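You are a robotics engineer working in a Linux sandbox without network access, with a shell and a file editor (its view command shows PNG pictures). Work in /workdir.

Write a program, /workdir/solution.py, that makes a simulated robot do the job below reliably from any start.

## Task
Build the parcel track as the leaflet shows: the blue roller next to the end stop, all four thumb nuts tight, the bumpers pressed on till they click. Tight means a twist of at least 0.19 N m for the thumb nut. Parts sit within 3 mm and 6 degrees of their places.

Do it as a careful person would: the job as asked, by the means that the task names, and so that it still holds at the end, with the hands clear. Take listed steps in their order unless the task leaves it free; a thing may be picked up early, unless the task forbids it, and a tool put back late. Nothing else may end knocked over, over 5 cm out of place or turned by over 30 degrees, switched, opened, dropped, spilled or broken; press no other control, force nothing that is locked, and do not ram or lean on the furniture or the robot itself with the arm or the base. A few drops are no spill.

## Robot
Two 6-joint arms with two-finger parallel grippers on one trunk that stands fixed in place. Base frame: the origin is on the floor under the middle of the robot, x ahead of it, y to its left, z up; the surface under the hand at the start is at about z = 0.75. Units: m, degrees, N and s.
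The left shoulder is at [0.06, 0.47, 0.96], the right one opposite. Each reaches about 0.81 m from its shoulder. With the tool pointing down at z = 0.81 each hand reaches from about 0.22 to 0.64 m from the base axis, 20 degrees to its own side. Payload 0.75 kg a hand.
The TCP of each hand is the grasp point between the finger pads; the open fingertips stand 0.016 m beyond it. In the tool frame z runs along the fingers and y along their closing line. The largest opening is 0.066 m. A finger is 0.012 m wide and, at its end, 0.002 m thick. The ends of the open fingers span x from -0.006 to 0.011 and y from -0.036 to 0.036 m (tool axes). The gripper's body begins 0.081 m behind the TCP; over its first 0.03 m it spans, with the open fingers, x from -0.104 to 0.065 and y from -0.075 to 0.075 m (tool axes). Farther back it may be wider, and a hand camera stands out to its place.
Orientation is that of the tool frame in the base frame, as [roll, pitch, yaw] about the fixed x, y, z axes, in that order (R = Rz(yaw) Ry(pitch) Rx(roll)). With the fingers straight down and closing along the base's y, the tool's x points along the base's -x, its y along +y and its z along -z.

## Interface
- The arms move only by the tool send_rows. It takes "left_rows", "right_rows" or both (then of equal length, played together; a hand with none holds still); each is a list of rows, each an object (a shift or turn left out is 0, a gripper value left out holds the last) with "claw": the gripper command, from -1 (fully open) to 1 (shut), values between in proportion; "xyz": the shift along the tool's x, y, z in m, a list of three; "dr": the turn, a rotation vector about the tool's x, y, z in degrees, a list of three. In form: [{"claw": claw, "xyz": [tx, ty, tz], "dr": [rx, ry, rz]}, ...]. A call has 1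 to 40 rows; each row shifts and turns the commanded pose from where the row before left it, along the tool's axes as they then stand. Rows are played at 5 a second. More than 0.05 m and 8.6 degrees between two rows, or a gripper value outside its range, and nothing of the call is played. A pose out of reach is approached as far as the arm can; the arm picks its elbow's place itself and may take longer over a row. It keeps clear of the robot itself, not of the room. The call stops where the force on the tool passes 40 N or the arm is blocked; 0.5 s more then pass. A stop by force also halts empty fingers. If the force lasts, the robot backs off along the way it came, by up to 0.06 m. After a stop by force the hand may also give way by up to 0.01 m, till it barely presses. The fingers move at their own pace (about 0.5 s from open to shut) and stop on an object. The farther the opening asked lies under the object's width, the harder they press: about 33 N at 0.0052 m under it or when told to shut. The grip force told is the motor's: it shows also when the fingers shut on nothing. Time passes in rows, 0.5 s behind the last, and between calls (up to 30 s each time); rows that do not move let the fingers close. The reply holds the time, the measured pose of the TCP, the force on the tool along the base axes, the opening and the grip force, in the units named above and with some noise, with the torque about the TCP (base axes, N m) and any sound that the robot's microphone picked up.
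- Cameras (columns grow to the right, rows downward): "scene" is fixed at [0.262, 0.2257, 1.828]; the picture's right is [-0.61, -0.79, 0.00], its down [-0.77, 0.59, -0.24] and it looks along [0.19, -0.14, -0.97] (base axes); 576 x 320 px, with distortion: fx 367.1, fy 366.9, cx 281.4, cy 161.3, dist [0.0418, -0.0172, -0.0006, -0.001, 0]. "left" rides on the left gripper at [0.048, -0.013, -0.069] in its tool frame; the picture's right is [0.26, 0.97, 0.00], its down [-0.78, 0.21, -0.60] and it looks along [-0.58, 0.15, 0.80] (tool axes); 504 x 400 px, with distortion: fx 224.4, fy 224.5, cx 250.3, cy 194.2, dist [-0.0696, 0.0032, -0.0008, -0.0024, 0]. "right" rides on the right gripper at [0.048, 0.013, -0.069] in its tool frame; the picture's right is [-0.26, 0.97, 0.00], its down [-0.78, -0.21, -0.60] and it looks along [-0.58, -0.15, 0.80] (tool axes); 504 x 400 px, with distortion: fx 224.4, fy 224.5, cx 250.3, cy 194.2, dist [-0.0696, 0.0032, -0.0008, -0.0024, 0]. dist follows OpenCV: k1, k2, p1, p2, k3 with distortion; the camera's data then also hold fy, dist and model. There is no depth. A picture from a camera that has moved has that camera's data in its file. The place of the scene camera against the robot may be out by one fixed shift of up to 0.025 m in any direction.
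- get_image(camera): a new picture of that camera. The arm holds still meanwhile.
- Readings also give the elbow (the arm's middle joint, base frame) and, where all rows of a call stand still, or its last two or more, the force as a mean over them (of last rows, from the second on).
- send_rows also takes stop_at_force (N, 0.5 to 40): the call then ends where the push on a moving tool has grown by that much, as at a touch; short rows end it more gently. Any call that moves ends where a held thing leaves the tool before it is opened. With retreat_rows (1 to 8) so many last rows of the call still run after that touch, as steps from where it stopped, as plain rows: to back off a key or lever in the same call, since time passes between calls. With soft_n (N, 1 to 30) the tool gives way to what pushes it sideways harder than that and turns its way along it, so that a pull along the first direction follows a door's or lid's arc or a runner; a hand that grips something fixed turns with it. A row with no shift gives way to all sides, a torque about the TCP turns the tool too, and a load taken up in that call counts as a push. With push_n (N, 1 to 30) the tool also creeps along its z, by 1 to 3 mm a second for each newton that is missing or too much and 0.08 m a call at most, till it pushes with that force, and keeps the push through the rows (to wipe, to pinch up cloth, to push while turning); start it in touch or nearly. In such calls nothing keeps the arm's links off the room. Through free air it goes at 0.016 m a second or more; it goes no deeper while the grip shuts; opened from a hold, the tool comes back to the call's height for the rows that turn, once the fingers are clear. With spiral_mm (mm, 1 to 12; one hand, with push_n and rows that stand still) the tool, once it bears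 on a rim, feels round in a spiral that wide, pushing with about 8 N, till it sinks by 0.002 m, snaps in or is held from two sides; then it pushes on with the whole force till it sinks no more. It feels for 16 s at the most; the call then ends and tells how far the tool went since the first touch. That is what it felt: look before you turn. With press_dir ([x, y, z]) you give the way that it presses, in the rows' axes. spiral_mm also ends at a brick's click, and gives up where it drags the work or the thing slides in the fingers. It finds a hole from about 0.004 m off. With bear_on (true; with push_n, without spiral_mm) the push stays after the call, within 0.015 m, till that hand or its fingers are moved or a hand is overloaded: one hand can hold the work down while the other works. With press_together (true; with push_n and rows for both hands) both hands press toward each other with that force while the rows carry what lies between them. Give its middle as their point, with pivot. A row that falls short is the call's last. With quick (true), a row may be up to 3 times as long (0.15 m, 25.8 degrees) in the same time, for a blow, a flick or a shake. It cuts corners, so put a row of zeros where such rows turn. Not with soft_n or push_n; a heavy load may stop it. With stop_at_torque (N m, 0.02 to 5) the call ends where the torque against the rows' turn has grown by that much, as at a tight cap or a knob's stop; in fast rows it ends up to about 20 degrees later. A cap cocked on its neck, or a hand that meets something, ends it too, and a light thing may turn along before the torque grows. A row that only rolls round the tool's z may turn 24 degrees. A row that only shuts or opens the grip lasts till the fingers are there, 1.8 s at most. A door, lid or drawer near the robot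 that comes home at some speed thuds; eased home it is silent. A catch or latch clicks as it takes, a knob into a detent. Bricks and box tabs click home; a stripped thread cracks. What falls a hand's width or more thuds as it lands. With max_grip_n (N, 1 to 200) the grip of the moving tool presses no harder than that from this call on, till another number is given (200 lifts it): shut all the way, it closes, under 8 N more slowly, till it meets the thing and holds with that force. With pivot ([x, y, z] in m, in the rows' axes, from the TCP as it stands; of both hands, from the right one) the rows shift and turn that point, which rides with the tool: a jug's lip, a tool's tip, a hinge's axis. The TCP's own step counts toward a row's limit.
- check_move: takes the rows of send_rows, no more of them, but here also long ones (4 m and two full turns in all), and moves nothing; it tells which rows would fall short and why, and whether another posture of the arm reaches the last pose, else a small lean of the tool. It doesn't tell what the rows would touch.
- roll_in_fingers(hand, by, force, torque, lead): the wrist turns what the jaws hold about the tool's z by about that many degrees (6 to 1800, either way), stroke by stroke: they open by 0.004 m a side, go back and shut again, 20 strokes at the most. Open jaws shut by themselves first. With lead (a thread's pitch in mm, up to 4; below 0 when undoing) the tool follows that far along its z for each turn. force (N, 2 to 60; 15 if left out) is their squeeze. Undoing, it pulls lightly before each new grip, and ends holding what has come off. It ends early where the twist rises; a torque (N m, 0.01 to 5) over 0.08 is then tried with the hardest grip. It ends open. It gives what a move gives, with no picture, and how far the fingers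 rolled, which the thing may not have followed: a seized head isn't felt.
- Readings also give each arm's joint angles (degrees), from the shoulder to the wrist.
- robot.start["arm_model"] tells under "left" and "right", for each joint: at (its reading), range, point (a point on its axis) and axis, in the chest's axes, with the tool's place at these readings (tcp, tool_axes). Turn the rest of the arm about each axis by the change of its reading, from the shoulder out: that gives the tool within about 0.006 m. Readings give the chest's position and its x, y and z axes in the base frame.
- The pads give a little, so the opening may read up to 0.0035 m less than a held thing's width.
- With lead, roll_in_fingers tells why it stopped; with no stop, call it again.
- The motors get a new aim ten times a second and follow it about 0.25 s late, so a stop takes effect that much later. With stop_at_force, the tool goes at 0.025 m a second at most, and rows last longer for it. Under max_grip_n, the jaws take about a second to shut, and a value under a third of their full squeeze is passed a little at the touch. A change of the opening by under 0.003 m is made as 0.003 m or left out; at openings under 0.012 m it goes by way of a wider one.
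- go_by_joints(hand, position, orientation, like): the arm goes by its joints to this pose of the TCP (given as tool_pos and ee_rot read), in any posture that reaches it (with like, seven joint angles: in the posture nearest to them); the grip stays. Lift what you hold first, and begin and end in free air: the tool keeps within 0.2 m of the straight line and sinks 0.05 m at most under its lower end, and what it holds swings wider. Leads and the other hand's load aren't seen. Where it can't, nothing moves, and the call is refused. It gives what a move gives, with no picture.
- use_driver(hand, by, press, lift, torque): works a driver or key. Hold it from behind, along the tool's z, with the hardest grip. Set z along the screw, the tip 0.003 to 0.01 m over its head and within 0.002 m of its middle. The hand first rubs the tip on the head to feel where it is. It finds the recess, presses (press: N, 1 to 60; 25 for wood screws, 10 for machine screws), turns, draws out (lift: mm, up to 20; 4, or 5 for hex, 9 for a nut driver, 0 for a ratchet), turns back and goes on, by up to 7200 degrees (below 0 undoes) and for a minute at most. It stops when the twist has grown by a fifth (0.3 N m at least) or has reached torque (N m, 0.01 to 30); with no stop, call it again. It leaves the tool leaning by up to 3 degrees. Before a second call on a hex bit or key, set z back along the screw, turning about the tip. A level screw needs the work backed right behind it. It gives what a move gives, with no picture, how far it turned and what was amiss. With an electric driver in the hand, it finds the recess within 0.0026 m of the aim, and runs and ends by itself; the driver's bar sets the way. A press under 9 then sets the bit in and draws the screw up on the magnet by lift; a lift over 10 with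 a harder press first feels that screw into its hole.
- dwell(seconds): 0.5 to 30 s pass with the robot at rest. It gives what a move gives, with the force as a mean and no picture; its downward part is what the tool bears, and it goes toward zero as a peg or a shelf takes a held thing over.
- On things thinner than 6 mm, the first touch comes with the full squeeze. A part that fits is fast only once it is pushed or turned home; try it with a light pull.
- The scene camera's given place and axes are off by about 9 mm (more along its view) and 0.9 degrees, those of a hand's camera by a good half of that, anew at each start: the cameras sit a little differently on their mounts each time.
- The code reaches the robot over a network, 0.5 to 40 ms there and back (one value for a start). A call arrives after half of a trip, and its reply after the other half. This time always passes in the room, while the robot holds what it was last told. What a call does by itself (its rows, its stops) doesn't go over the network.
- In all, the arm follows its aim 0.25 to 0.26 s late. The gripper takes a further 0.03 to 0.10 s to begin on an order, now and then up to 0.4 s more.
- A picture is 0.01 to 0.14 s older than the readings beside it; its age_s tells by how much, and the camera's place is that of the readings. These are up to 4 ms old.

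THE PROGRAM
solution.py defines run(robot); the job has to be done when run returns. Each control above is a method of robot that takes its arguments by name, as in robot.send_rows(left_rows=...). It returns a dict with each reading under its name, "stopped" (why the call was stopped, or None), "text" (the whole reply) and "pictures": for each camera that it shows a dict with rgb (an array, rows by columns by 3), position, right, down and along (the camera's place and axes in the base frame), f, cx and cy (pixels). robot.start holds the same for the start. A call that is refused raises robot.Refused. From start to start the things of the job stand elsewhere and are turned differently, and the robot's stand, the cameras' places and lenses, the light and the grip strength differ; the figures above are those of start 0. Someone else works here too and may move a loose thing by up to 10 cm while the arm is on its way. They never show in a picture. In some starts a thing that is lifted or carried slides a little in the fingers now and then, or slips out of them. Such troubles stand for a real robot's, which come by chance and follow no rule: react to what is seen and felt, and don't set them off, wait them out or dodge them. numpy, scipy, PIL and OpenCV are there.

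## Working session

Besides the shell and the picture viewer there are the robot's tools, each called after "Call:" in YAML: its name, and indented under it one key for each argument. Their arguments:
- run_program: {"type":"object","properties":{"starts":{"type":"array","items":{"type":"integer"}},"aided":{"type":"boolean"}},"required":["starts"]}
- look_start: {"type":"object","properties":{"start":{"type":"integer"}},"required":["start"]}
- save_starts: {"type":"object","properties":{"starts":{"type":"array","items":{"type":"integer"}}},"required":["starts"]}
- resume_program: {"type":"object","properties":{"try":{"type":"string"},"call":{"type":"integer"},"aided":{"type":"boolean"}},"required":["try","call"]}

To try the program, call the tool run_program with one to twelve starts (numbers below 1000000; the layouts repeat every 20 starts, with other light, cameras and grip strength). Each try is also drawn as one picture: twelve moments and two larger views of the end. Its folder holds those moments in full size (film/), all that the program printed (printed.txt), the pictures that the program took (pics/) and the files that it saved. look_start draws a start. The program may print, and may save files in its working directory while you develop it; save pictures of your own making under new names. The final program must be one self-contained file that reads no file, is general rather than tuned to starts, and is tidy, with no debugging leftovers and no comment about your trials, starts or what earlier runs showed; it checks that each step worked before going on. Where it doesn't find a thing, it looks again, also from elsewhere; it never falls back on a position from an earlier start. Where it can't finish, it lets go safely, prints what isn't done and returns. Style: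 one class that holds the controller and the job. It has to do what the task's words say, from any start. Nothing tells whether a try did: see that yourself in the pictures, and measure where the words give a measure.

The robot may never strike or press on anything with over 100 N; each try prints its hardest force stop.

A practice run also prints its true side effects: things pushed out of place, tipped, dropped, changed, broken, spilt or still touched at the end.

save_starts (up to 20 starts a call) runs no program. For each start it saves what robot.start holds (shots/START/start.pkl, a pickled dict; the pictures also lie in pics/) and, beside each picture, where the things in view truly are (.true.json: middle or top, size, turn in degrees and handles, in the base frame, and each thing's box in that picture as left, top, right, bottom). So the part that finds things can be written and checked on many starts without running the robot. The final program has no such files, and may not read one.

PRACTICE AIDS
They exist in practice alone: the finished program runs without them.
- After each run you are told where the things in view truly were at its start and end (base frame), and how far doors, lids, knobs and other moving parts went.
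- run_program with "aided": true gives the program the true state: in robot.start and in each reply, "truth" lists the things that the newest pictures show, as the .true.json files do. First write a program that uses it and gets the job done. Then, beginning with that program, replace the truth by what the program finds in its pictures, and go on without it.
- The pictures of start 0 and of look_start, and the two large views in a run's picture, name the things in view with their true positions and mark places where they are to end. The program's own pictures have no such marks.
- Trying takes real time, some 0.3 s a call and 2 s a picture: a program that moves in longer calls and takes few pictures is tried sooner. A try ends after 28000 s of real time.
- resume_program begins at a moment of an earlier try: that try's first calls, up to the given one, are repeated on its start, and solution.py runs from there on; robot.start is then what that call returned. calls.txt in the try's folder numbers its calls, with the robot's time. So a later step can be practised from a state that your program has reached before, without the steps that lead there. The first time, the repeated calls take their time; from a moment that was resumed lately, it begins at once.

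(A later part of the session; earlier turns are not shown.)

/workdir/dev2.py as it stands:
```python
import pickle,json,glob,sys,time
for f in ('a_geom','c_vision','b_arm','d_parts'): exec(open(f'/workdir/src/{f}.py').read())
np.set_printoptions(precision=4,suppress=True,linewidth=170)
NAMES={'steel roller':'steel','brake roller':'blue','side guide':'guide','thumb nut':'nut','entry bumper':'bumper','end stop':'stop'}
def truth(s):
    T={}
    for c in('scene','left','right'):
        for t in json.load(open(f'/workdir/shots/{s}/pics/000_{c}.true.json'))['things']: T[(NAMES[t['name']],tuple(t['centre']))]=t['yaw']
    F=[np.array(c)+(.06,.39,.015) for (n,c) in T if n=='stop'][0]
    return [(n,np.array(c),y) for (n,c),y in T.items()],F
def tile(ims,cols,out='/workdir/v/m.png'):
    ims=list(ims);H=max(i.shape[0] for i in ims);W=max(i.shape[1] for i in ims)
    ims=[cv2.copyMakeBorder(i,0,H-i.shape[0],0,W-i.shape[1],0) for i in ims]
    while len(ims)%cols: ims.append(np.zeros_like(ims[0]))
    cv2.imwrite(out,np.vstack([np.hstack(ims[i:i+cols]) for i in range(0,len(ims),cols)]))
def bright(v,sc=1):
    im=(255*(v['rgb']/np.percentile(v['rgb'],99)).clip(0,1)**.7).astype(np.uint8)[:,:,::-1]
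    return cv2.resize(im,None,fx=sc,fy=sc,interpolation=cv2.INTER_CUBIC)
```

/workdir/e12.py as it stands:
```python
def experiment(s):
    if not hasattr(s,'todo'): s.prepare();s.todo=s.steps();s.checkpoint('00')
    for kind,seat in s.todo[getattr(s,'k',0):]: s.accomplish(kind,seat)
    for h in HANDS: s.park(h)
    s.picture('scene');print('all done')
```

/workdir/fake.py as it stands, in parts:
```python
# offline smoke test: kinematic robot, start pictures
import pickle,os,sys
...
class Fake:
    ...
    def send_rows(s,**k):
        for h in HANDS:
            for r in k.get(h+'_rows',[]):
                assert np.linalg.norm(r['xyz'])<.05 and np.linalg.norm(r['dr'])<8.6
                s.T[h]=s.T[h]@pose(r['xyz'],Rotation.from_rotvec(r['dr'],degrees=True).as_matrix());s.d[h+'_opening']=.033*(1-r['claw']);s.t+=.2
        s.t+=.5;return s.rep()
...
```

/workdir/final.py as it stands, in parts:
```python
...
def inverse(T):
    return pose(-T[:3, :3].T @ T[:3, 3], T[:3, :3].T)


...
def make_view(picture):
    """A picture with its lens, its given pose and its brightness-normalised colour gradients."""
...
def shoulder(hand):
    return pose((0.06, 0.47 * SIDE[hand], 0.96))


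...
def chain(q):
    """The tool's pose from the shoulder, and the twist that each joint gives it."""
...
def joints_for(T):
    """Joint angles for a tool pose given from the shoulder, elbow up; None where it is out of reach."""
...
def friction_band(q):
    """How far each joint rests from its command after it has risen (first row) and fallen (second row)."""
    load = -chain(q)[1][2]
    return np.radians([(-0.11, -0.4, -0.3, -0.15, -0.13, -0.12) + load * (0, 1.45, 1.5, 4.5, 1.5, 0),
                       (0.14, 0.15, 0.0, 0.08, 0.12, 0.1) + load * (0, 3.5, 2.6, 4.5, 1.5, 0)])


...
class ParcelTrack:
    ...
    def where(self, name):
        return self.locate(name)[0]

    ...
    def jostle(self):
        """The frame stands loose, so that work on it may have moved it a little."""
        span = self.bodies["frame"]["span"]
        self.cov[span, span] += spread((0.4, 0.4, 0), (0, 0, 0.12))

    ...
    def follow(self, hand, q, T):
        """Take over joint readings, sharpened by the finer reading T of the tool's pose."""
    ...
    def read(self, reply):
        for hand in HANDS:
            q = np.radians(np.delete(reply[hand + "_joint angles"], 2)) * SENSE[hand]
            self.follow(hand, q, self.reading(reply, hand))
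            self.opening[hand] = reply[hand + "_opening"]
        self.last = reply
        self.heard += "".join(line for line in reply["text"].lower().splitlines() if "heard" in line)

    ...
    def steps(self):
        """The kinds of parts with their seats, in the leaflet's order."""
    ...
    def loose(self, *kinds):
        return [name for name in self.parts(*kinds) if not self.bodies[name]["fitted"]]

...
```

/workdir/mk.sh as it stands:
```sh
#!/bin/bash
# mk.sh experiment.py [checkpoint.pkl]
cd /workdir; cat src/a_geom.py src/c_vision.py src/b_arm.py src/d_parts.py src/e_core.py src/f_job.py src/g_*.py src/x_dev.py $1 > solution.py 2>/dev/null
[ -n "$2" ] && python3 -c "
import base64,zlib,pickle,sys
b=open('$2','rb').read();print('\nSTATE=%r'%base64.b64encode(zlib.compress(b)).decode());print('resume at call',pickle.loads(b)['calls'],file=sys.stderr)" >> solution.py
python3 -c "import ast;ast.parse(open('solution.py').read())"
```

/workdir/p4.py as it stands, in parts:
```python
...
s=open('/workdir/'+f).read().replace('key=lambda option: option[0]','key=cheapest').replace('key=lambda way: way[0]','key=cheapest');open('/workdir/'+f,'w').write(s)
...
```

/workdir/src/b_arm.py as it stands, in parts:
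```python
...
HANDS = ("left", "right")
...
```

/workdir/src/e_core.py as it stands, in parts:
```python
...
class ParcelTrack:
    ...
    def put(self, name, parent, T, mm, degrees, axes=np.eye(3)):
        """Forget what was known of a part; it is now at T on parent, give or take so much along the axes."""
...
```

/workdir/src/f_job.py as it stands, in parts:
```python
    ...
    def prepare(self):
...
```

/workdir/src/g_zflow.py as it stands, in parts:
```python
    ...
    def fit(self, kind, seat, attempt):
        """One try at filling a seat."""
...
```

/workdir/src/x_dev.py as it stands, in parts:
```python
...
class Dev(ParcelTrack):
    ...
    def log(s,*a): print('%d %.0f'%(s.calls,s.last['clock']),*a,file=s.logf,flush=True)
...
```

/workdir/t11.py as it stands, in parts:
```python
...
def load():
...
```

```bash
cd /workdir; sed -n '/STEP 8/,/no end stop/p' runs/034_start157/log.txt | cut -c1-165 | head -60; grep -h "stop 1" runs/0{34,37,45}_start*/log.txt | grep -c "thread"; for d in runs/0{34,37,45}_start*; do echo -n "$(basename $d) "; sed -n '/STEP 8/,/CHECKPOINT 08/p' $d/log.txt | grep -E "^[0-9]+ [0-9]+ +(plan [0-9]|height_over)" | awk '{if($3=="plan") printf "[%s %s %s %s z %s %s] ",$4,$7,$8,$9,$12,$13; else printf "%s ",$4}'; echo; done | cut -c1-170
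```

```text
238 509 STEP 8 stop [ 0.    -0.182  0.005] 0
238 509 > fit_long stop 1
238 509 > fetch stop 1
238 509 > plan left stop 1
238 509 > plan right stop 1
238 509   plan 0.1 grasp [ 1.  0. 29.] tool z [ 0.17  0.   -0.98] q [ 21.  22. 110.  -6.  39.  18.]
238 509 > park left
238 509 > pick right stop 1
238 509 > seize right stop 1
238 509 > travel right
239 512     drive r 13 [0.9 0.4 1.4|0.0 -0.3 0.1] [ 0.03 -0.13 -0.07 -0.06 -0.07 -0.08] [-1 -1  1  1 -1 -1] F [7.3, 2.8, -1.8]
240 512   v092 r frame NO 0.65 13 [0.2 0.2 0.6|0.0 -0.1 0.0] far 0.2   0.0s
240 512   v092 r stop 1 ok 0.86 90 [-1.1 0.4 -0.9|-0.3 0.2 -0.8] far 2.2   0.2s
240 512 > grip right stop 1
241 514     drive r 2 [0.5 -0.8 0.3|0.0 -0.2 0.2] [-0.13 -0.08  0.09 -0.02 -0.18 -0.29] [ 1  1  1 -1 -1  1] F [1.3, 1.0, 3.3]
242 516     drive r 5 [-1.7 -0.6 -1.3|-0.2 0.5 -0.1] [ 0.02  0.15 -0.    0.03  0.42  0.02] [ 1  1  1 -1 -1  1] F [0.1, -0.1, 2.8]
243 517     drive r 1 [-0.8 0.3 -1.0|0.1 0.3 -0.2] [-0.    0.12 -0.01  0.31  0.11 -0.06] [ 0 -1  0  0 -1  0] F [3.3, 1.6, -4.4]
243 517 > jaws right 0
244 518     op 0.0051 30.6 F [5.4, 2.3, -0.4] [-0.04, 0.19, -0.05] at [ 0.4581 -0.3281  0.8177]
245 520     drive r 4 [-1.0 1.1 -1.3|0.2 0.3 0.2] [ 0.06  0.15  0.04  0.41 -0.02 -0.35] [ 0 -1 -1  1  1 -1] F [-0.6, 0.3, -5.7]
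245 520 > thread right stop 1 0.026
245 520 > line_up right stop 1 0.026
245 520 > travel right
246 523     drive r 12 [6.9 -13.1 -2.3|-0.5 0.4 -2.1] [-1.39  0.1   0.22 -0.21  0.38  0.7 ] [ 1  1 -1 -1  1  1] F [-10.3, -11.1, -0.7]
246 523 > face left 0.17
246 523 > travel left
247 530     drive l 30 [-0.8 -1.9 3.1|-0.3 -0.3 -0.3] [-0.15 -0.15 -0.17 -0.11 -0.04  0.18] [-1  1 -1 -1 -1  1] F [-6.5, 5.3, 1.1]
247 530     face left dist 230 [ 0.09 -0.83 -0.55] [-40.  48.  49. -31.  55.  55.]
248 530   v093 l frame ok 0.59 215 [0.3 -0.6 0.9|-0.2 -0.0 -0.0] far 0.7   0.2s
248 530   v093 l stop 1 ok 0.86 120 [-5.9 -1.4 -12.2|-3.8 1.1 -0.9] far 3.9 SHIFTED  0.2s
249 530   v094 r frame ok 0.77 71 [-0.2 -2.3 -3.2|-0.4 0.2 -0.1] far 1.5   0.1s
249 530   v094 r stop 1 ok 0.52 35 [0.0 -1.3 -0.1|0.1 0.5 -0.9] far 2.7   0.1s
250 533     drive r 5 [-0.5 2.1 -0.1|0.0 0.0 0.1] [ 0.18  0.24 -0.43  0.04  0.21  0.06] [ 1 -1  1  1 -1 -1] F [8.3, 7.3, -2.1]
251 535     drive r 2 [-0.3 1.8 0.4|0.2 -0.3 0.2] [ 0.16 -0.12  0.2  -0.03 -0.46 -0.03] [-1  1  1  0 -1  0] F [0.7, 1.5, 1.2]
252 536     drive r 1 [0.4 -0.1 -0.5|-0.1 0.1 0.1] [-0.02  0.22 -0.32 -0.03  0.26 -0.11] [-1  1 -1  0  1  0] F [-9.7, -8.0, -0.4]
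252 536 FAIL 8 stop stop 1 has slipped out of the right hand ['fit_long', 'thread', 'line_up', 'watch']
252 536 > relax left
253 537     op 0.0658 0.1 F [-1.7, 1.3, -2.4] [-0.07, -0.13, 0.09] at [ 0.5108 -0.0092  0.926 ]
253 537 > jaws left 0.07579999999999999
254 538     op 0.0658 0.1 F [-2.1, 1.6, -1.8] [-0.06, -0.11, 0.05] at [ 0.5107 -0.0093  0.9263]
254 538 > park left
254 538 > travel left
255 545     drive l 30 [0.1 -0.7 0.8|-0.0 -0.2 -0.1] [-0.08 -0.2   0.01 -0.08  0.03  0.09] [ 1 -1  1  1  1 -1] F [5.0, 2.0, -0.9]
255 545 > relax right
256 546     op 0.0051 29.9 F [1.0, 0.2, -1.1] [-0.05, 0.02, -0.01] at [ 0.5167 -0.1193  0.8795]
256 546 > jaws right 0.0151
257 547     op 0.0151 0.1 F [-0.1, 0.5, -1.5] [-0.11, 0.01, 0.02] at [ 0.5167 -0.1191  0.8797]
258 549     drive r 6 [0.8 0.3 1.3|0.1 -0.3 -0.1] [ 0.02 -0.05 -0.11 -0.15 -0.08  0.14] [ 0 -1 -1  1  1 -1] F [1.7, 1.0, -3.2]
258 549 > park right
258 549 > travel right
259 555     drive r 25 [0.2 -0.4 1.9|-0.1 -0.5 0.3] [-0.1  -0.44  0.03  0.04 -0.1  -0.39] [-1 -1  1  1 -1 -1] F [5.8, -2.1, 1.1]
259 555 > survey
259 555 > park left
259 555 > park right
260 555   v095 s frame ok 0.53 336 [1.3 0.3 -0.8|-0.0 -0.0 0.1] far 1.9   0.7s
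260 555 > spot
260 555   v095 s guide 1 ok 0.90 133 [0.6 -0.7 -0.5|0.0 -0.1 0.4] far 0.4   0.1s
260 555   v095 s guide 2 ok 0.96 130 [-0.4 1.2 -0.6|-0.0 -0.2 0.5] far 0.5   0.1s
260 555   v095 s bumper 1 ok 1.00 30 [-0.2 0.2 -0.1|0.0 -0.0 0.0] far 0.1   0.1s
260 555   v095 s bumper 2 ok 0.97 28 [-1.6 -0.5 -0.1|-0.0 -0.0 -0.0] far 0.4   0.1s
37
034_start140 [0.8 0. 29.] tool z 0.34 0.] 17.1 0.5 
034_start141 [0.0 2. 0. 29.] z [ 0.] 18.6 0.7 
034_start142 [0.3 1. 0. 29.] z [ 0.17] 25.8 7.4 1.0 
034_start144 [0.0 2. 0. 29.] z [ 0.] 18.1 0.0 
034_start145 [0.7 0. 29.] tool z 0.34 0.] 18.1 -0.4 
034_start146 [0.1 1. 0. 29.] z [ 0.17] 17.1 0.0 
034_start147 [0.0 2. 0. 29.] z [ 0.] 18.2 -0.1 
034_start148 [0.0 2. 0. 29.] z [ 0.] 18.0 0.0 
034_start150 [0.0 2. 0. 29.] z [ 0.] 23.1 26.3 26.0 26.6 15.8 0.6 
034_start153 [1.7 0. 29.] tool z 0.34 0.] 17.6 1.6 
034_start155 [1.7 0. 29.] tool z 0.34 0.] 17.8 -0.8 
034_start157 [0.1 1. 0. 29.] z [ 0.17] [3.1 0. 29.] tool z 0.34 0.] [3.1 0. 29.] tool z 0.34 0.] [3.1 0. 29.] tool z 0.34 0.] [3.1 0. 29.] tool z 0.34 0.] 
037_start143 [0.0 2. 0. 24.] z [ 0.] 26.9 26.5 26.9 16.9 0.7 
037_start149 [0.0 2. 0. 24.] z [ 0.] 18.3 -0.0 
037_start151 [0.5 1. 0. 24.] z [ 0.17] 20.6 0.5 
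037_start152 [0.0 2. 0. 24.] z [ 0.] 17.8 0.1 
037_start154 [0.1 1. 0. 24.] z [ 0.17] 19.2 -0.2 
037_start156 [0.7 1. 0. 24.] z [ 0.17] 16.0 1.0 
037_start158 [0.1 1. 0. 24.] z [ 0.17] 16.4 0.1 
037_start159 [0.1 1. 0. 24.] z [ 0.17] 24.8 25.7 19.8 -0.1 
037_start162 [0.2 1. 0. 24.] z [ 0.17] 17.0 0.4 
037_start173 [1.8 0. 24.] tool z 0.34 0.] 25.9 26.0 26.2 18.1 0.1 
037_start175 [1.8 0. 24.] tool z 0.34 -0.] 25.7 18.2 1.0 
037_start177 [0.1 1. 0. 24.] z [ 0.17] 25.2 17.6 0.5 
045_start180 [0.8 0. 24.] tool z 0.17 0.] 17.4 0.1 
045_start181 [0.0 2. 0. 24.] z [ 0.] 17.7 0.6 
045_start182 [0.2 1. 0. 24.] z [ 0.17] 16.6 0.9 
045_start183 [0.0 2. 0. 24.] z [ 0.] 19.6 0.6 
045_start184 [0.0 2. 0. 24.] z [ 0.] 17.1 0.5 
045_start185 [0.8 0. 24.] tool z 0.34 -0.] 25.7 26.4 19.6 2.6 
045_start186 [0.1 1. 0. 24.] z [ 0.17] 25.4 25.6 26.0 19.3 -0.5 
045_start187 [0.0 2. 0. 24.] z [ 0.] 17.4 0.2 
045_start188 [0.0 2. 0. 24.] z [ 0.] 19.2 -0.0 
045_start189 [0.0 2. 0. 24.] z [ 0.] 26.4 18.7 0.3 
045_start190 [0.0 2. 0. 24.] z [ 0.] 25.8 19.1 0.6 
045_start191 [0.5 1. 0. 24.] z [ 0.17] 18.0 1.2 
```

```bash
cd /workdir; cat > replay.py <<'E'
# offline: play the recorded pictures of a try through the dev build
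import sys,glob,json
run=sys.argv[1];last=int(sys.argv[2]);sys.argv=sys.argv[:1];__name__='x'
exec(open('/workdir/fake.py').read())
def pic(f):
    j=json.load(open(f[:-3]+'json'));j['rgb']=cv2.imread(f)[:,:,::-1];return j
class Rep(Fake):
    def __init__(s):
        Fake.__init__(s,0);fs=sorted(glob.glob('/workdir/runs/%s/pics/*.png'%run),key=lambda f:int(f.split('/')[-1].split('_')[0]))
        s.fs=[(int(f.split('/')[-1].split('_')[0]),f.split('_')[-1][:-4],f) for f in fs]
        s.start['pictures']['scene']=pic([f for n,c,f in s.fs if n==0 and c=='scene'][0]);s.fs=[x for x in s.fs if x[0]]
    def rep(s):
        d=Fake.rep(s);d['text']=''
        for h in HANDS:
            if d[h+'_opening']<.001: d[h+'_opening']=.0051 if getattr(s.s,'k',0)==8 else .0245
        return d
    def get_image(s,camera):
        while s.fs[0][1]!=camera: s.s.log('SKIP',s.fs.pop(0)[:2])
        n,c,f=s.fs.pop(0);s.s.log('  PIC',n)
        for m,c2,g in [(n,c,f)]+[x for x in s.fs[:1] if x[0]==n+1]:
            if c2 in HANDS:
                T=make_view(pic(g))['given']@inverse(s.s.mount[c2]);q=joints_for(inverse(shoulder(c2))@T);s.s.follow(c2,q,T)
                a=q-friction_band(q).mean(0);s.T[c2]=shoulder(c2)@chain(a)[0];s.s.aim[c2],s.s.command[c2]=a,chain(a)[0]
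        return dict(pictures={camera:pic(f)},text='')
os.makedirs('/tmp/rp/'+run,exist_ok=True);os.chdir('/tmp/rp/'+run)
r=Rep();s=Dev(r);r.s=s;s.checkpoint=lambda t:0
s.prepare();print(run,'frame',s.where('frame')[:3,3],' '.join(l.split()[6] for l in open('log.txt') if ' frame ok' in l or ' frame NO' in l))
if last:
    s.todo=s.steps()
    for kind,seat in s.todo[:last]: s.fit(kind,seat,0)
E
./mk.sh e12.py; nproc; OMP_NUM_THREADS=1 python3 replay.py 049_start205 0;  OMP_NUM_THREADS=1 python3 replay.py 049_start196 8 2>&1 | tail -3; grep -c SKIP /tmp/rp/049_start196/log.txt; sed -n '/STEP 8/,$p' /tmp/rp/049_start196/log.txt | grep -v "drive\|> " | cut -c1-150
```

```text
2
    os.makedirs('/tmp/rp/'+run,exist_ok=True);os.chdir('/tmp/rp/'+run)
                ~~~~~~~~~~^~~~
TypeError: can only concatenate str (not "function") to strTraceback (most recent call last):
  File "/workdir/replay.py", line 25, in <module>
    os.makedirs('/tmp/rp/'+run,exist_ok=True);os.chdir('/tmp/rp/'+run)
                ~~~~~~~~~~^~~~
TypeError: can only concatenate str (not "function") to str
grep: /tmp/rp/049_start196/log.txt: No such file or directory
sed: can't read /tmp/rp/049_start196/log.txt: No such file or directory
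```

```bash
cd /workdir; sed -i 's/\brun=sys/RUN=sys/; s/%run)/%RUN)/; s/+run/+RUN/g; s/print(run/print(RUN/' replay.py; OMP_NUM_THREADS=1 python3 replay.py 049_start205 0;  OMP_NUM_THREADS=1 python3 replay.py 049_start196 8 2>&1 | tail -3; grep -c SKIP /tmp/rp/049_start196/log.txt; sed -n '/STEP 8/,$p' /tmp/rp/049_start196/log.txt | grep -v "drive\|> " | cut -c1-150
```

```text
049_start205 frame [0.6149 0.0583 0.804 ] 0.48 0.57 0.38 0.50 0.51 0.48 0.50 0.36 0.52 0.49 0.31
  File "<string>", line 1023, in line
  File "<string>", line 807, in reach
RuntimeError: the left arm cannot reach there
0
```

```bash
cd /workdir; grep -v "drive\|> " /tmp/rp/049_start196/log.txt | tail -22 | cut -c1-150; grep STEP /tmp/rp/049_start196/log.txt
```

```text
205 293   v069 l steel 3 ok 0.73 90 [-0.0 -0.1 -0.8|0.4 -0.1 0.0] far 2.3   0.1s
207 299   PIC 216
208 299   v070 r frame ok 0.79 331 [-0.1 -0.1 -0.1|-0.0 -0.0 0.0] far 0.7   0.2s
208 299   v070 r steel 3 ok 0.62 86 [-0.5 -0.4 -1.0|-0.1 0.2 -0.0] far 0.7   0.3s
208 299   PIC 217
209 299   v071 l frame ok 0.60 64 [-0.7 -0.3 -0.8|0.0 0.1 -0.1] far 1.4   0.1s
209 299   v071 l steel 3 ok 0.87 114 [-0.0 0.1 0.1|0.5 -0.1 0.1] far 1.2   0.1s
209 299     height_over 0.4
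210 304   PIC 221
211 304   v072 r frame ok 0.82 151 [-0.0 0.1 0.0|-0.0 -0.0 0.0] far 0.3   0.1s
211 304   v072 r steel 3 ok 0.87 88 [0.4 0.2 2.4|-0.0 -0.1 -0.0] far 1.4   0.3s
211 304   PIC 225
212 304   v073 l frame NO 0.37 62 [0.1 0.4 -0.8|0.1 -0.0 -0.0] far 0.5   0.3s
212 304   v073 l steel 3 NO 0.16 17 [-0.0 -0.2 0.2|-0.0 -0.0 -0.0] far 0.4   0.1s
212 304     height_over 28.4
215 320   PIC 236
216 320   v074 r frame ok 0.68 267 [0.2 0.2 0.3|0.0 -0.1 -0.0] far 0.4   0.3s
216 320   v074 r steel 3 ok 0.64 86 [2.6 0.7 -4.0|0.0 -13.7 0.7] far 2.0 SHIFTED  0.4s
216 320   PIC 237
217 320   v075 l frame ok 0.73 97 [0.6 -0.2 0.4|-0.1 -0.1 0.0] far 0.4   0.2s
217 320   v075 l steel 3 ok 0.90 108 [-0.1 -0.1 -0.2|0.0 -0.0 -0.0] far 0.7   0.1s
217 320 FAIL 3 steel the left arm cannot reach there ['fit_long', 'thread', 'settle', 'glide', 'line', 'reach']
36 62 STEP 1 steel [ 0.    -0.092 -0.008] 0
90 127 STEP 2 steel [ 0.    -0.046 -0.008] 0
127 181 STEP 3 steel [ 0.     0.    -0.008] 0
```

```bash
cd /workdir; python3 - <<'E'
s=open('replay.py').read()
s=s.replace("    for kind,seat in s.todo[:last]: s.fit(kind,seat,0)","""    for kind,seat in s.todo[:7]:
        n=s.loose(kind)[0];s.put(n,'frame',s.where('frame')@seat,1,.6);s.bodies[n]['fitted']=True
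    s.k=7;r.fs=[x for x in r.fs if x[0]>=last];s.jostle();s.jostle()
    s.fit(*s.todo[7],0)""")
open('replay.py','w').write(s)
E
OMP_NUM_THREADS=1 python3 replay.py 049_start196 296 2>&1 | tail -1; sed -n '/STEP 8/,$p' /tmp/rp/049_start196/log.txt | grep -v "drive\|> " | cut -c1-150
```

```text
RuntimeError: the right arm cannot reach there
36 62 STEP 8 stop [ 0.    -0.182  0.005] 0
36 62   plan 0.8 grasp [ 1.  0. 24.] tool z [ 0.17 -0.   -0.98] q [ 20.  28. 100.  -6.  41.  20.]
37 66   PIC 296
38 66   v017 r frame NO 1.00 12 [-1.3 -0.8 -2.3|-0.2 0.1 0.1] far 0.6   0.1s
38 66   v017 r stop 1 ok 0.79 93 [0.2 -2.1 1.3|0.3 -0.0 -0.2] far 2.0   0.3s
39 72     face right dist 160 [ 0.08  0.72 -0.69] [   1.   27.   97.   34.   58. -107.]
39 72 SKIP (304, 'left')
39 72   PIC 305
40 72   v018 r frame NO 0.28 55 [1.6 -8.6 -3.7|-1.3 -0.2 0.1] far 4.2   0.2s
40 72   v018 r stop 1 NO 0.00 0 [0.0 0.0 0.0|0.0 0.0 0.0] far 0.0   0.2s
41 79     face right dist 160 [-0.36  0.63 -0.69] [   4.   40.   71.   25.   83. -127.]
41 79 SKIP (309, 'left')
41 79   PIC 310
42 79   v019 r frame NO 0.38 62 [-0.0 0.9 -0.7|0.1 0.0 0.1] far 0.8   0.2s
42 79   v019 r stop 1 NO 0.00 0 [0.0 0.0 0.0|0.0 0.0 0.0] far 0.0   0.2s
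43 82 SKIP (312, 'left')
43 82   PIC 313
44 82   v020 r frame NO 0.28 34 [-0.6 0.3 -0.8|-0.0 0.1 0.1] far 0.5   0.2s
44 82   v020 r stop 1 NO 0.00 0 [0.0 0.0 0.0|0.0 0.0 0.0] far 0.0   0.1s
50 96     op 0.0051 0.1 F [0.6, -0.2, -0.1] [0.0, 0.05, 0.01] at [ 0.5041 -0.3327  0.8173]
53 109     face left dist 260 [ 0.26 -0.79 -0.55] [-36.  45.  54. -32.  52.  46.]
53 109   PIC 316
54 109   v021 l frame ok 0.60 221 [0.1 0.3 0.3|0.0 -0.0 -0.1] far 0.3   0.3s
54 109   v021 l stop 1 ok 0.93 134 [1.0 1.7 -12.7|0.4 4.2 0.3] far 5.9   0.3s
54 109   PIC 317
55 109   v022 r frame ok 0.64 74 [-5.0 -0.8 -4.7|-0.2 1.0 0.1] far 4.3   0.2s
55 109   v022 r stop 1 ok 0.90 46 [0.1 0.9 -0.1|0.3 0.0 -0.1] far 2.2   0.1s
62 116   PIC 321
63 116   v023 l frame ok 0.67 220 [0.2 0.1 0.3|-0.0 0.0 0.0] far 1.0   0.2s
63 116   v023 l stop 1 ok 0.94 128 [3.5 -2.5 -1.3|-0.5 -3.6 -0.1] far 4.2   0.3s
63 116   PIC 322
64 116   v024 r frame ok 0.60 92 [-0.1 0.3 0.1|0.0 -0.1 0.0] far 0.4   0.2s
64 116   v024 r stop 1 ok 0.90 54 [0.0 -0.2 -0.0|-0.1 -0.0 -0.1] far 1.0   0.1s
66 119   PIC 325
67 119   v025 l frame ok 0.62 220 [0.0 0.0 0.0|-0.0 0.0 -0.0] far 0.3   0.2s
67 119   v025 l stop 1 ok 0.85 118 [0.4 -1.2 -2.1|-0.2 -0.4 -0.1] far 1.5   0.3s
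67 119   PIC 326
68 119   v026 r frame ok 0.56 88 [-0.1 -0.6 -0.5|-0.1 0.0 -0.0] far 0.6   0.2s
68 119   v026 r stop 1 ok 0.90 52 [-0.0 -0.2 0.1|-0.0 0.0 -0.0] far 1.0   0.1s
70 121   PIC 330
71 121   v027 l frame ok 0.64 216 [0.1 0.0 0.0|0.0 0.0 0.0] far 0.6   0.2s
71 121   v027 l stop 1 ok 0.96 126 [4.1 -1.1 -0.2|-0.2 -5.1 -0.0] far 2.9   0.3s
71 121   PIC 331
72 121   v028 r frame ok 0.68 85 [1.0 -0.4 -0.1|-0.1 -0.2 -0.1] far 1.1   0.1s
72 121   v028 r stop 1 ok 0.91 52 [-0.1 0.0 0.2|0.1 -0.0 -0.0] far 0.9   0.1s
72 121     height_over 27.6
74 124 SKIP (344, 'scene')
74 124 SKIP (346, 'right')
74 124 SKIP (348, 'scene')
74 124   PIC 350
75 124   v029 l frame ok 0.50 34 [-0.7 -0.4 -0.2|0.0 -0.0 -0.1] far 0.3   0.1s
75 124   v029 l stop 1 NO 0.00 0 [0.0 0.0 0.0|0.0 0.0 0.0] far 0.0   0.0s
75 124 SKIP (352, 'left')
75 124 SKIP (354, 'left')
75 124 SKIP (356, 'left')
75 124   PIC 360
76 124   v030 r frame NO 0.02 2 [0.6 -0.0 0.5|0.0 -0.0 -0.0] far 0.2   0.2s
76 124   v030 r stop 1 NO 0.00 0 [-0.0 -0.0 -0.0|-0.0 0.0 0.0] far 0.0   0.2s
83 142 SKIP (362, 'right')
83 142 SKIP (364, 'right')
83 142 SKIP (366, 'right')
83 142 SKIP (368, 'scene')
83 142   PIC 370
84 142   v031 l frame ok 0.72 59 [0.1 -0.2 0.0|-0.2 0.1 0.1] far 0.7   0.1s
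84 142   v031 l stop 1 NO 0.00 0 [0.0 0.0 0.0|0.0 0.0 0.0] far 0.0   0.0s
84 142 SKIP (372, 'left')
84 142 SKIP (374, 'left')
84 142 SKIP (376, 'left')
84 142   PIC 379
85 142   v032 r frame ok 0.48 16 [2.5 -0.3 2.3|0.1 -0.2 -0.1] far 0.7   0.1s
85 142   v032 r stop 1 NO 0.02 1 [0.1 0.1 -0.1|0.2 -0.2 -0.0] far 0.2   0.2s
85 142     height_over 86.7
88 158 SKIP (382, 'right')
88 158 SKIP (384, 'right')
88 158 SKIP (386, 'right')
88 158 SKIP (388, 'scene')
88 158   PIC 390
89 158   v033 l frame ok 0.64 43 [-0.7 -1.1 0.6|-0.1 0.0 -0.1] far 0.5   0.1s
89 158   v033 l stop 1 NO 0.00 0 [0.0 0.0 0.0|0.0 0.0 0.0] far 0.0   0.0s
89 158 SKIP (392, 'left')
89 158 SKIP (394, 'left')
89 158 SKIP (396, 'left')
89 158   PIC 399
90 158   v034 r frame NO 0.09 12 [-0.9 -0.3 -1.2|-0.1 0.1 0.0] far 0.3   0.2s
90 158   v034 r stop 1 NO 0.00 0 [0.0 0.0 -0.0|0.0 -0.0 -0.0] far 0.0   0.2s
97 174 SKIP (401, 'right')
97 174 SKIP (404, 'right')
97 174 SKIP (406, 'right')
97 174 SKIP (412, 'scene')
97 174 SKIP (414, 'right')
97 174 SKIP (416, 'scene')
97 174   PIC 418
98 174   v035 l frame ok 0.60 37 [0.5 0.5 -0.3|0.1 -0.1 -0.0] far 0.5   0.1s
98 174   v035 l stop 1 NO 0.00 0 [0.0 0.0 0.0|0.0 0.0 0.0] far 0.0   0.0s
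98 174 SKIP (420, 'left')
98 174 SKIP (422, 'left')
98 174 SKIP (424, 'left')
98 174   PIC 427
99 174   v036 r frame NO 0.08 8 [1.2 0.6 2.0|0.2 -0.1 -0.1] far 0.5   0.2s
99 174   v036 r stop 1 NO 0.00 0 [0.0 0.0 0.0|0.0 0.0 0.0] far 0.0   0.2s
99 174     height_over 84.6
102 190 SKIP (429, 'right')
102 190 SKIP (431, 'right')
102 190 SKIP (434, 'right')
102 190 SKIP (436, 'scene')
102 190   PIC 438
103 190   v037 l frame ok 0.71 60 [-0.1 -0.4 0.3|-0.1 0.0 0.0] far 0.4   0.1s
103 190   v037 l stop 1 NO 0.00 0 [0.0 0.0 0.0|0.0 0.0 0.0] far 0.0   0.0s
103 190 SKIP (440, 'left')
103 190 SKIP (442, 'left')
103 190 SKIP (444, 'left')
103 190   PIC 447
104 190   v038 r frame ok 0.56 22 [1.7 -0.3 1.3|0.1 -0.1 -0.1] far 0.4   0.1s
104 190   v038 r stop 1 NO 0.02 1 [-0.1 -0.1 0.1|-0.2 0.2 -0.0] far 0.1   0.2s
111 208 SKIP (449, 'right')
111 208 SKIP (451, 'right')
111 208 SKIP (454, 'right')
111 208 SKIP (456, 'scene')
111 208   PIC 458
112 208   v039 l frame ok 0.60 40 [-0.9 -0.8 0.2|-0.1 0.0 -0.1] far 0.4   0.1s
112 208   v039 l stop 1 NO 0.00 0 [0.0 0.0 0.0|0.0 0.0 0.0] far 0.0   0.0s
112 208 SKIP (460, 'left')
112 208 SKIP (462, 'left')
112 208 SKIP (464, 'left')
112 208   PIC 467
113 208   v040 r frame NO 0.13 16 [-2.0 -0.8 -2.8|-0.2 0.2 0.1] far 0.8   0.3s
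113 208   v040 r stop 1 NO 0.01 1 [0.1 0.0 -0.3|0.1 -0.3 0.0] far 0.2   0.2s
113 208     height_over 95.6
116 223 SKIP (469, 'right')
116 223 SKIP (471, 'right')
116 223 SKIP (473, 'right')
116 223 SKIP (480, 'scene')
116 223 SKIP (482, 'right')
116 223 SKIP (484, 'scene')
116 223   PIC 486
117 223   v041 l frame ok 0.56 33 [0.8 0.6 -0.1|0.1 -0.1 -0.0] far 0.6   0.1s
117 223   v041 l stop 1 NO 0.00 0 [0.0 0.0 0.0|0.0 0.0 0.0] far 0.0   0.0s
117 223 SKIP (488, 'left')
117 223 SKIP (490, 'left')
117 223 SKIP (492, 'left')
117 223   PIC 495
118 223   v042 r frame NO 0.05 5 [0.2 0.2 0.5|0.0 -0.0 -0.0] far 0.1   0.2s
118 223   v042 r stop 1 NO 0.01 1 [-0.1 -0.1 0.2|-0.1 0.2 -0.0] far 0.1   0.2s
125 241 SKIP (497, 'right')
125 241 SKIP (499, 'right')
125 241 SKIP (501, 'right')
125 241 SKIP (504, 'scene')
125 241   PIC 506
126 241   v043 l frame ok 0.74 60 [-0.1 -0.4 0.2|-0.2 0.1 0.1] far 0.7   0.1s
126 241   v043 l stop 1 NO 0.00 0 [0.0 0.0 0.0|0.0 0.0 0.0] far 0.0   0.0s
126 241 SKIP (508, 'left')
126 241 SKIP (510, 'left')
126 241 SKIP (512, 'left')
126 241   PIC 515
127 241   v044 r frame ok 0.50 19 [0.5 0.2 1.0|0.0 -0.1 0.0] far 0.3   0.1s
127 241   v044 r stop 1 NO 0.02 1 [-0.2 -0.2 0.2|-0.4 0.3 -0.0] far 0.2   0.2s
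127 241     height_over 85.7
130 257 SKIP (517, 'right')
130 257 SKIP (519, 'right')
130 257 SKIP (521, 'right')
130 257 SKIP (523, 'scene')
130 257   PIC 525
131 257   v045 l frame ok 0.76 56 [0.1 -0.2 0.2|-0.1 0.1 0.1] far 0.3   0.1s
131 257   v045 l stop 1 NO 0.00 0 [0.0 0.0 0.0|0.0 0.0 0.0] far 0.0   0.0s
131 257 SKIP (527, 'left')
131 257 SKIP (529, 'left')
131 257 SKIP (531, 'left')
131 257   PIC 534
132 257   v046 r frame NO 0.15 21 [-1.7 -0.1 -1.6|-0.1 0.2 0.1] far 0.6   0.2s
132 257   v046 r stop 1 NO 0.01 1 [0.1 0.0 -0.5|0.1 -0.4 0.0] far 0.3   0.2s
139 273 SKIP (536, 'right')
139 273 SKIP (538, 'right')
139 273 SKIP (540, 'right')
139 273 SKIP (547, 'scene')
139 273 SKIP (549, 'right')
139 273 SKIP (551, 'scene')
139 273   PIC 553
140 273   v047 l frame ok 0.47 27 [0.2 -0.1 0.3|0.0 -0.1 -0.0] far 0.2   0.1s
140 273   v047 l stop 1 NO 0.00 0 [0.0 0.0 0.0|0.0 0.0 0.0] far 0.0   0.0s
140 273 SKIP (555, 'left')
140 273 SKIP (557, 'left')
140 273 SKIP (559, 'left')
140 273   PIC 562
141 273   v048 r frame NO 0.05 5 [1.8 -0.6 0.7|0.1 -0.0 -0.2] far 0.6   0.2s
141 273   v048 r stop 1 NO 0.00 0 [0.0 0.0 0.0|0.0 0.0 0.0] far 0.0   0.2s
141 273     height_over 84.2
144 289 SKIP (564, 'right')
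144 289 SKIP (566, 'right')
144 289 SKIP (568, 'right')
144 289 SKIP (570, 'scene')
144 289   PIC 572
145 289   v049 l frame ok 0.79 76 [-0.0 -0.2 0.4|0.1 -0.1 -0.1] far 0.3   0.1s
145 289   v049 l stop 1 NO 0.00 0 [0.0 0.0 0.0|0.0 0.0 0.0] far 0.0   0.0s
145 289 SKIP (574, 'left')
145 289 SKIP (576, 'left')
145 289 SKIP (578, 'left')
145 289   PIC 581
146 289   v050 r frame ok 0.54 20 [1.5 -0.9 0.2|0.0 -0.0 -0.2] far 0.5   0.1s
146 289   v050 r stop 1 NO 0.00 0 [0.0 0.0 0.0|0.0 0.0 0.0] far 0.0   0.2s
146 289 FAIL 8 stop the right arm cannot reach there ['fit_long', 'thread', 'settle', 'glide', 'line', 'reach']
```

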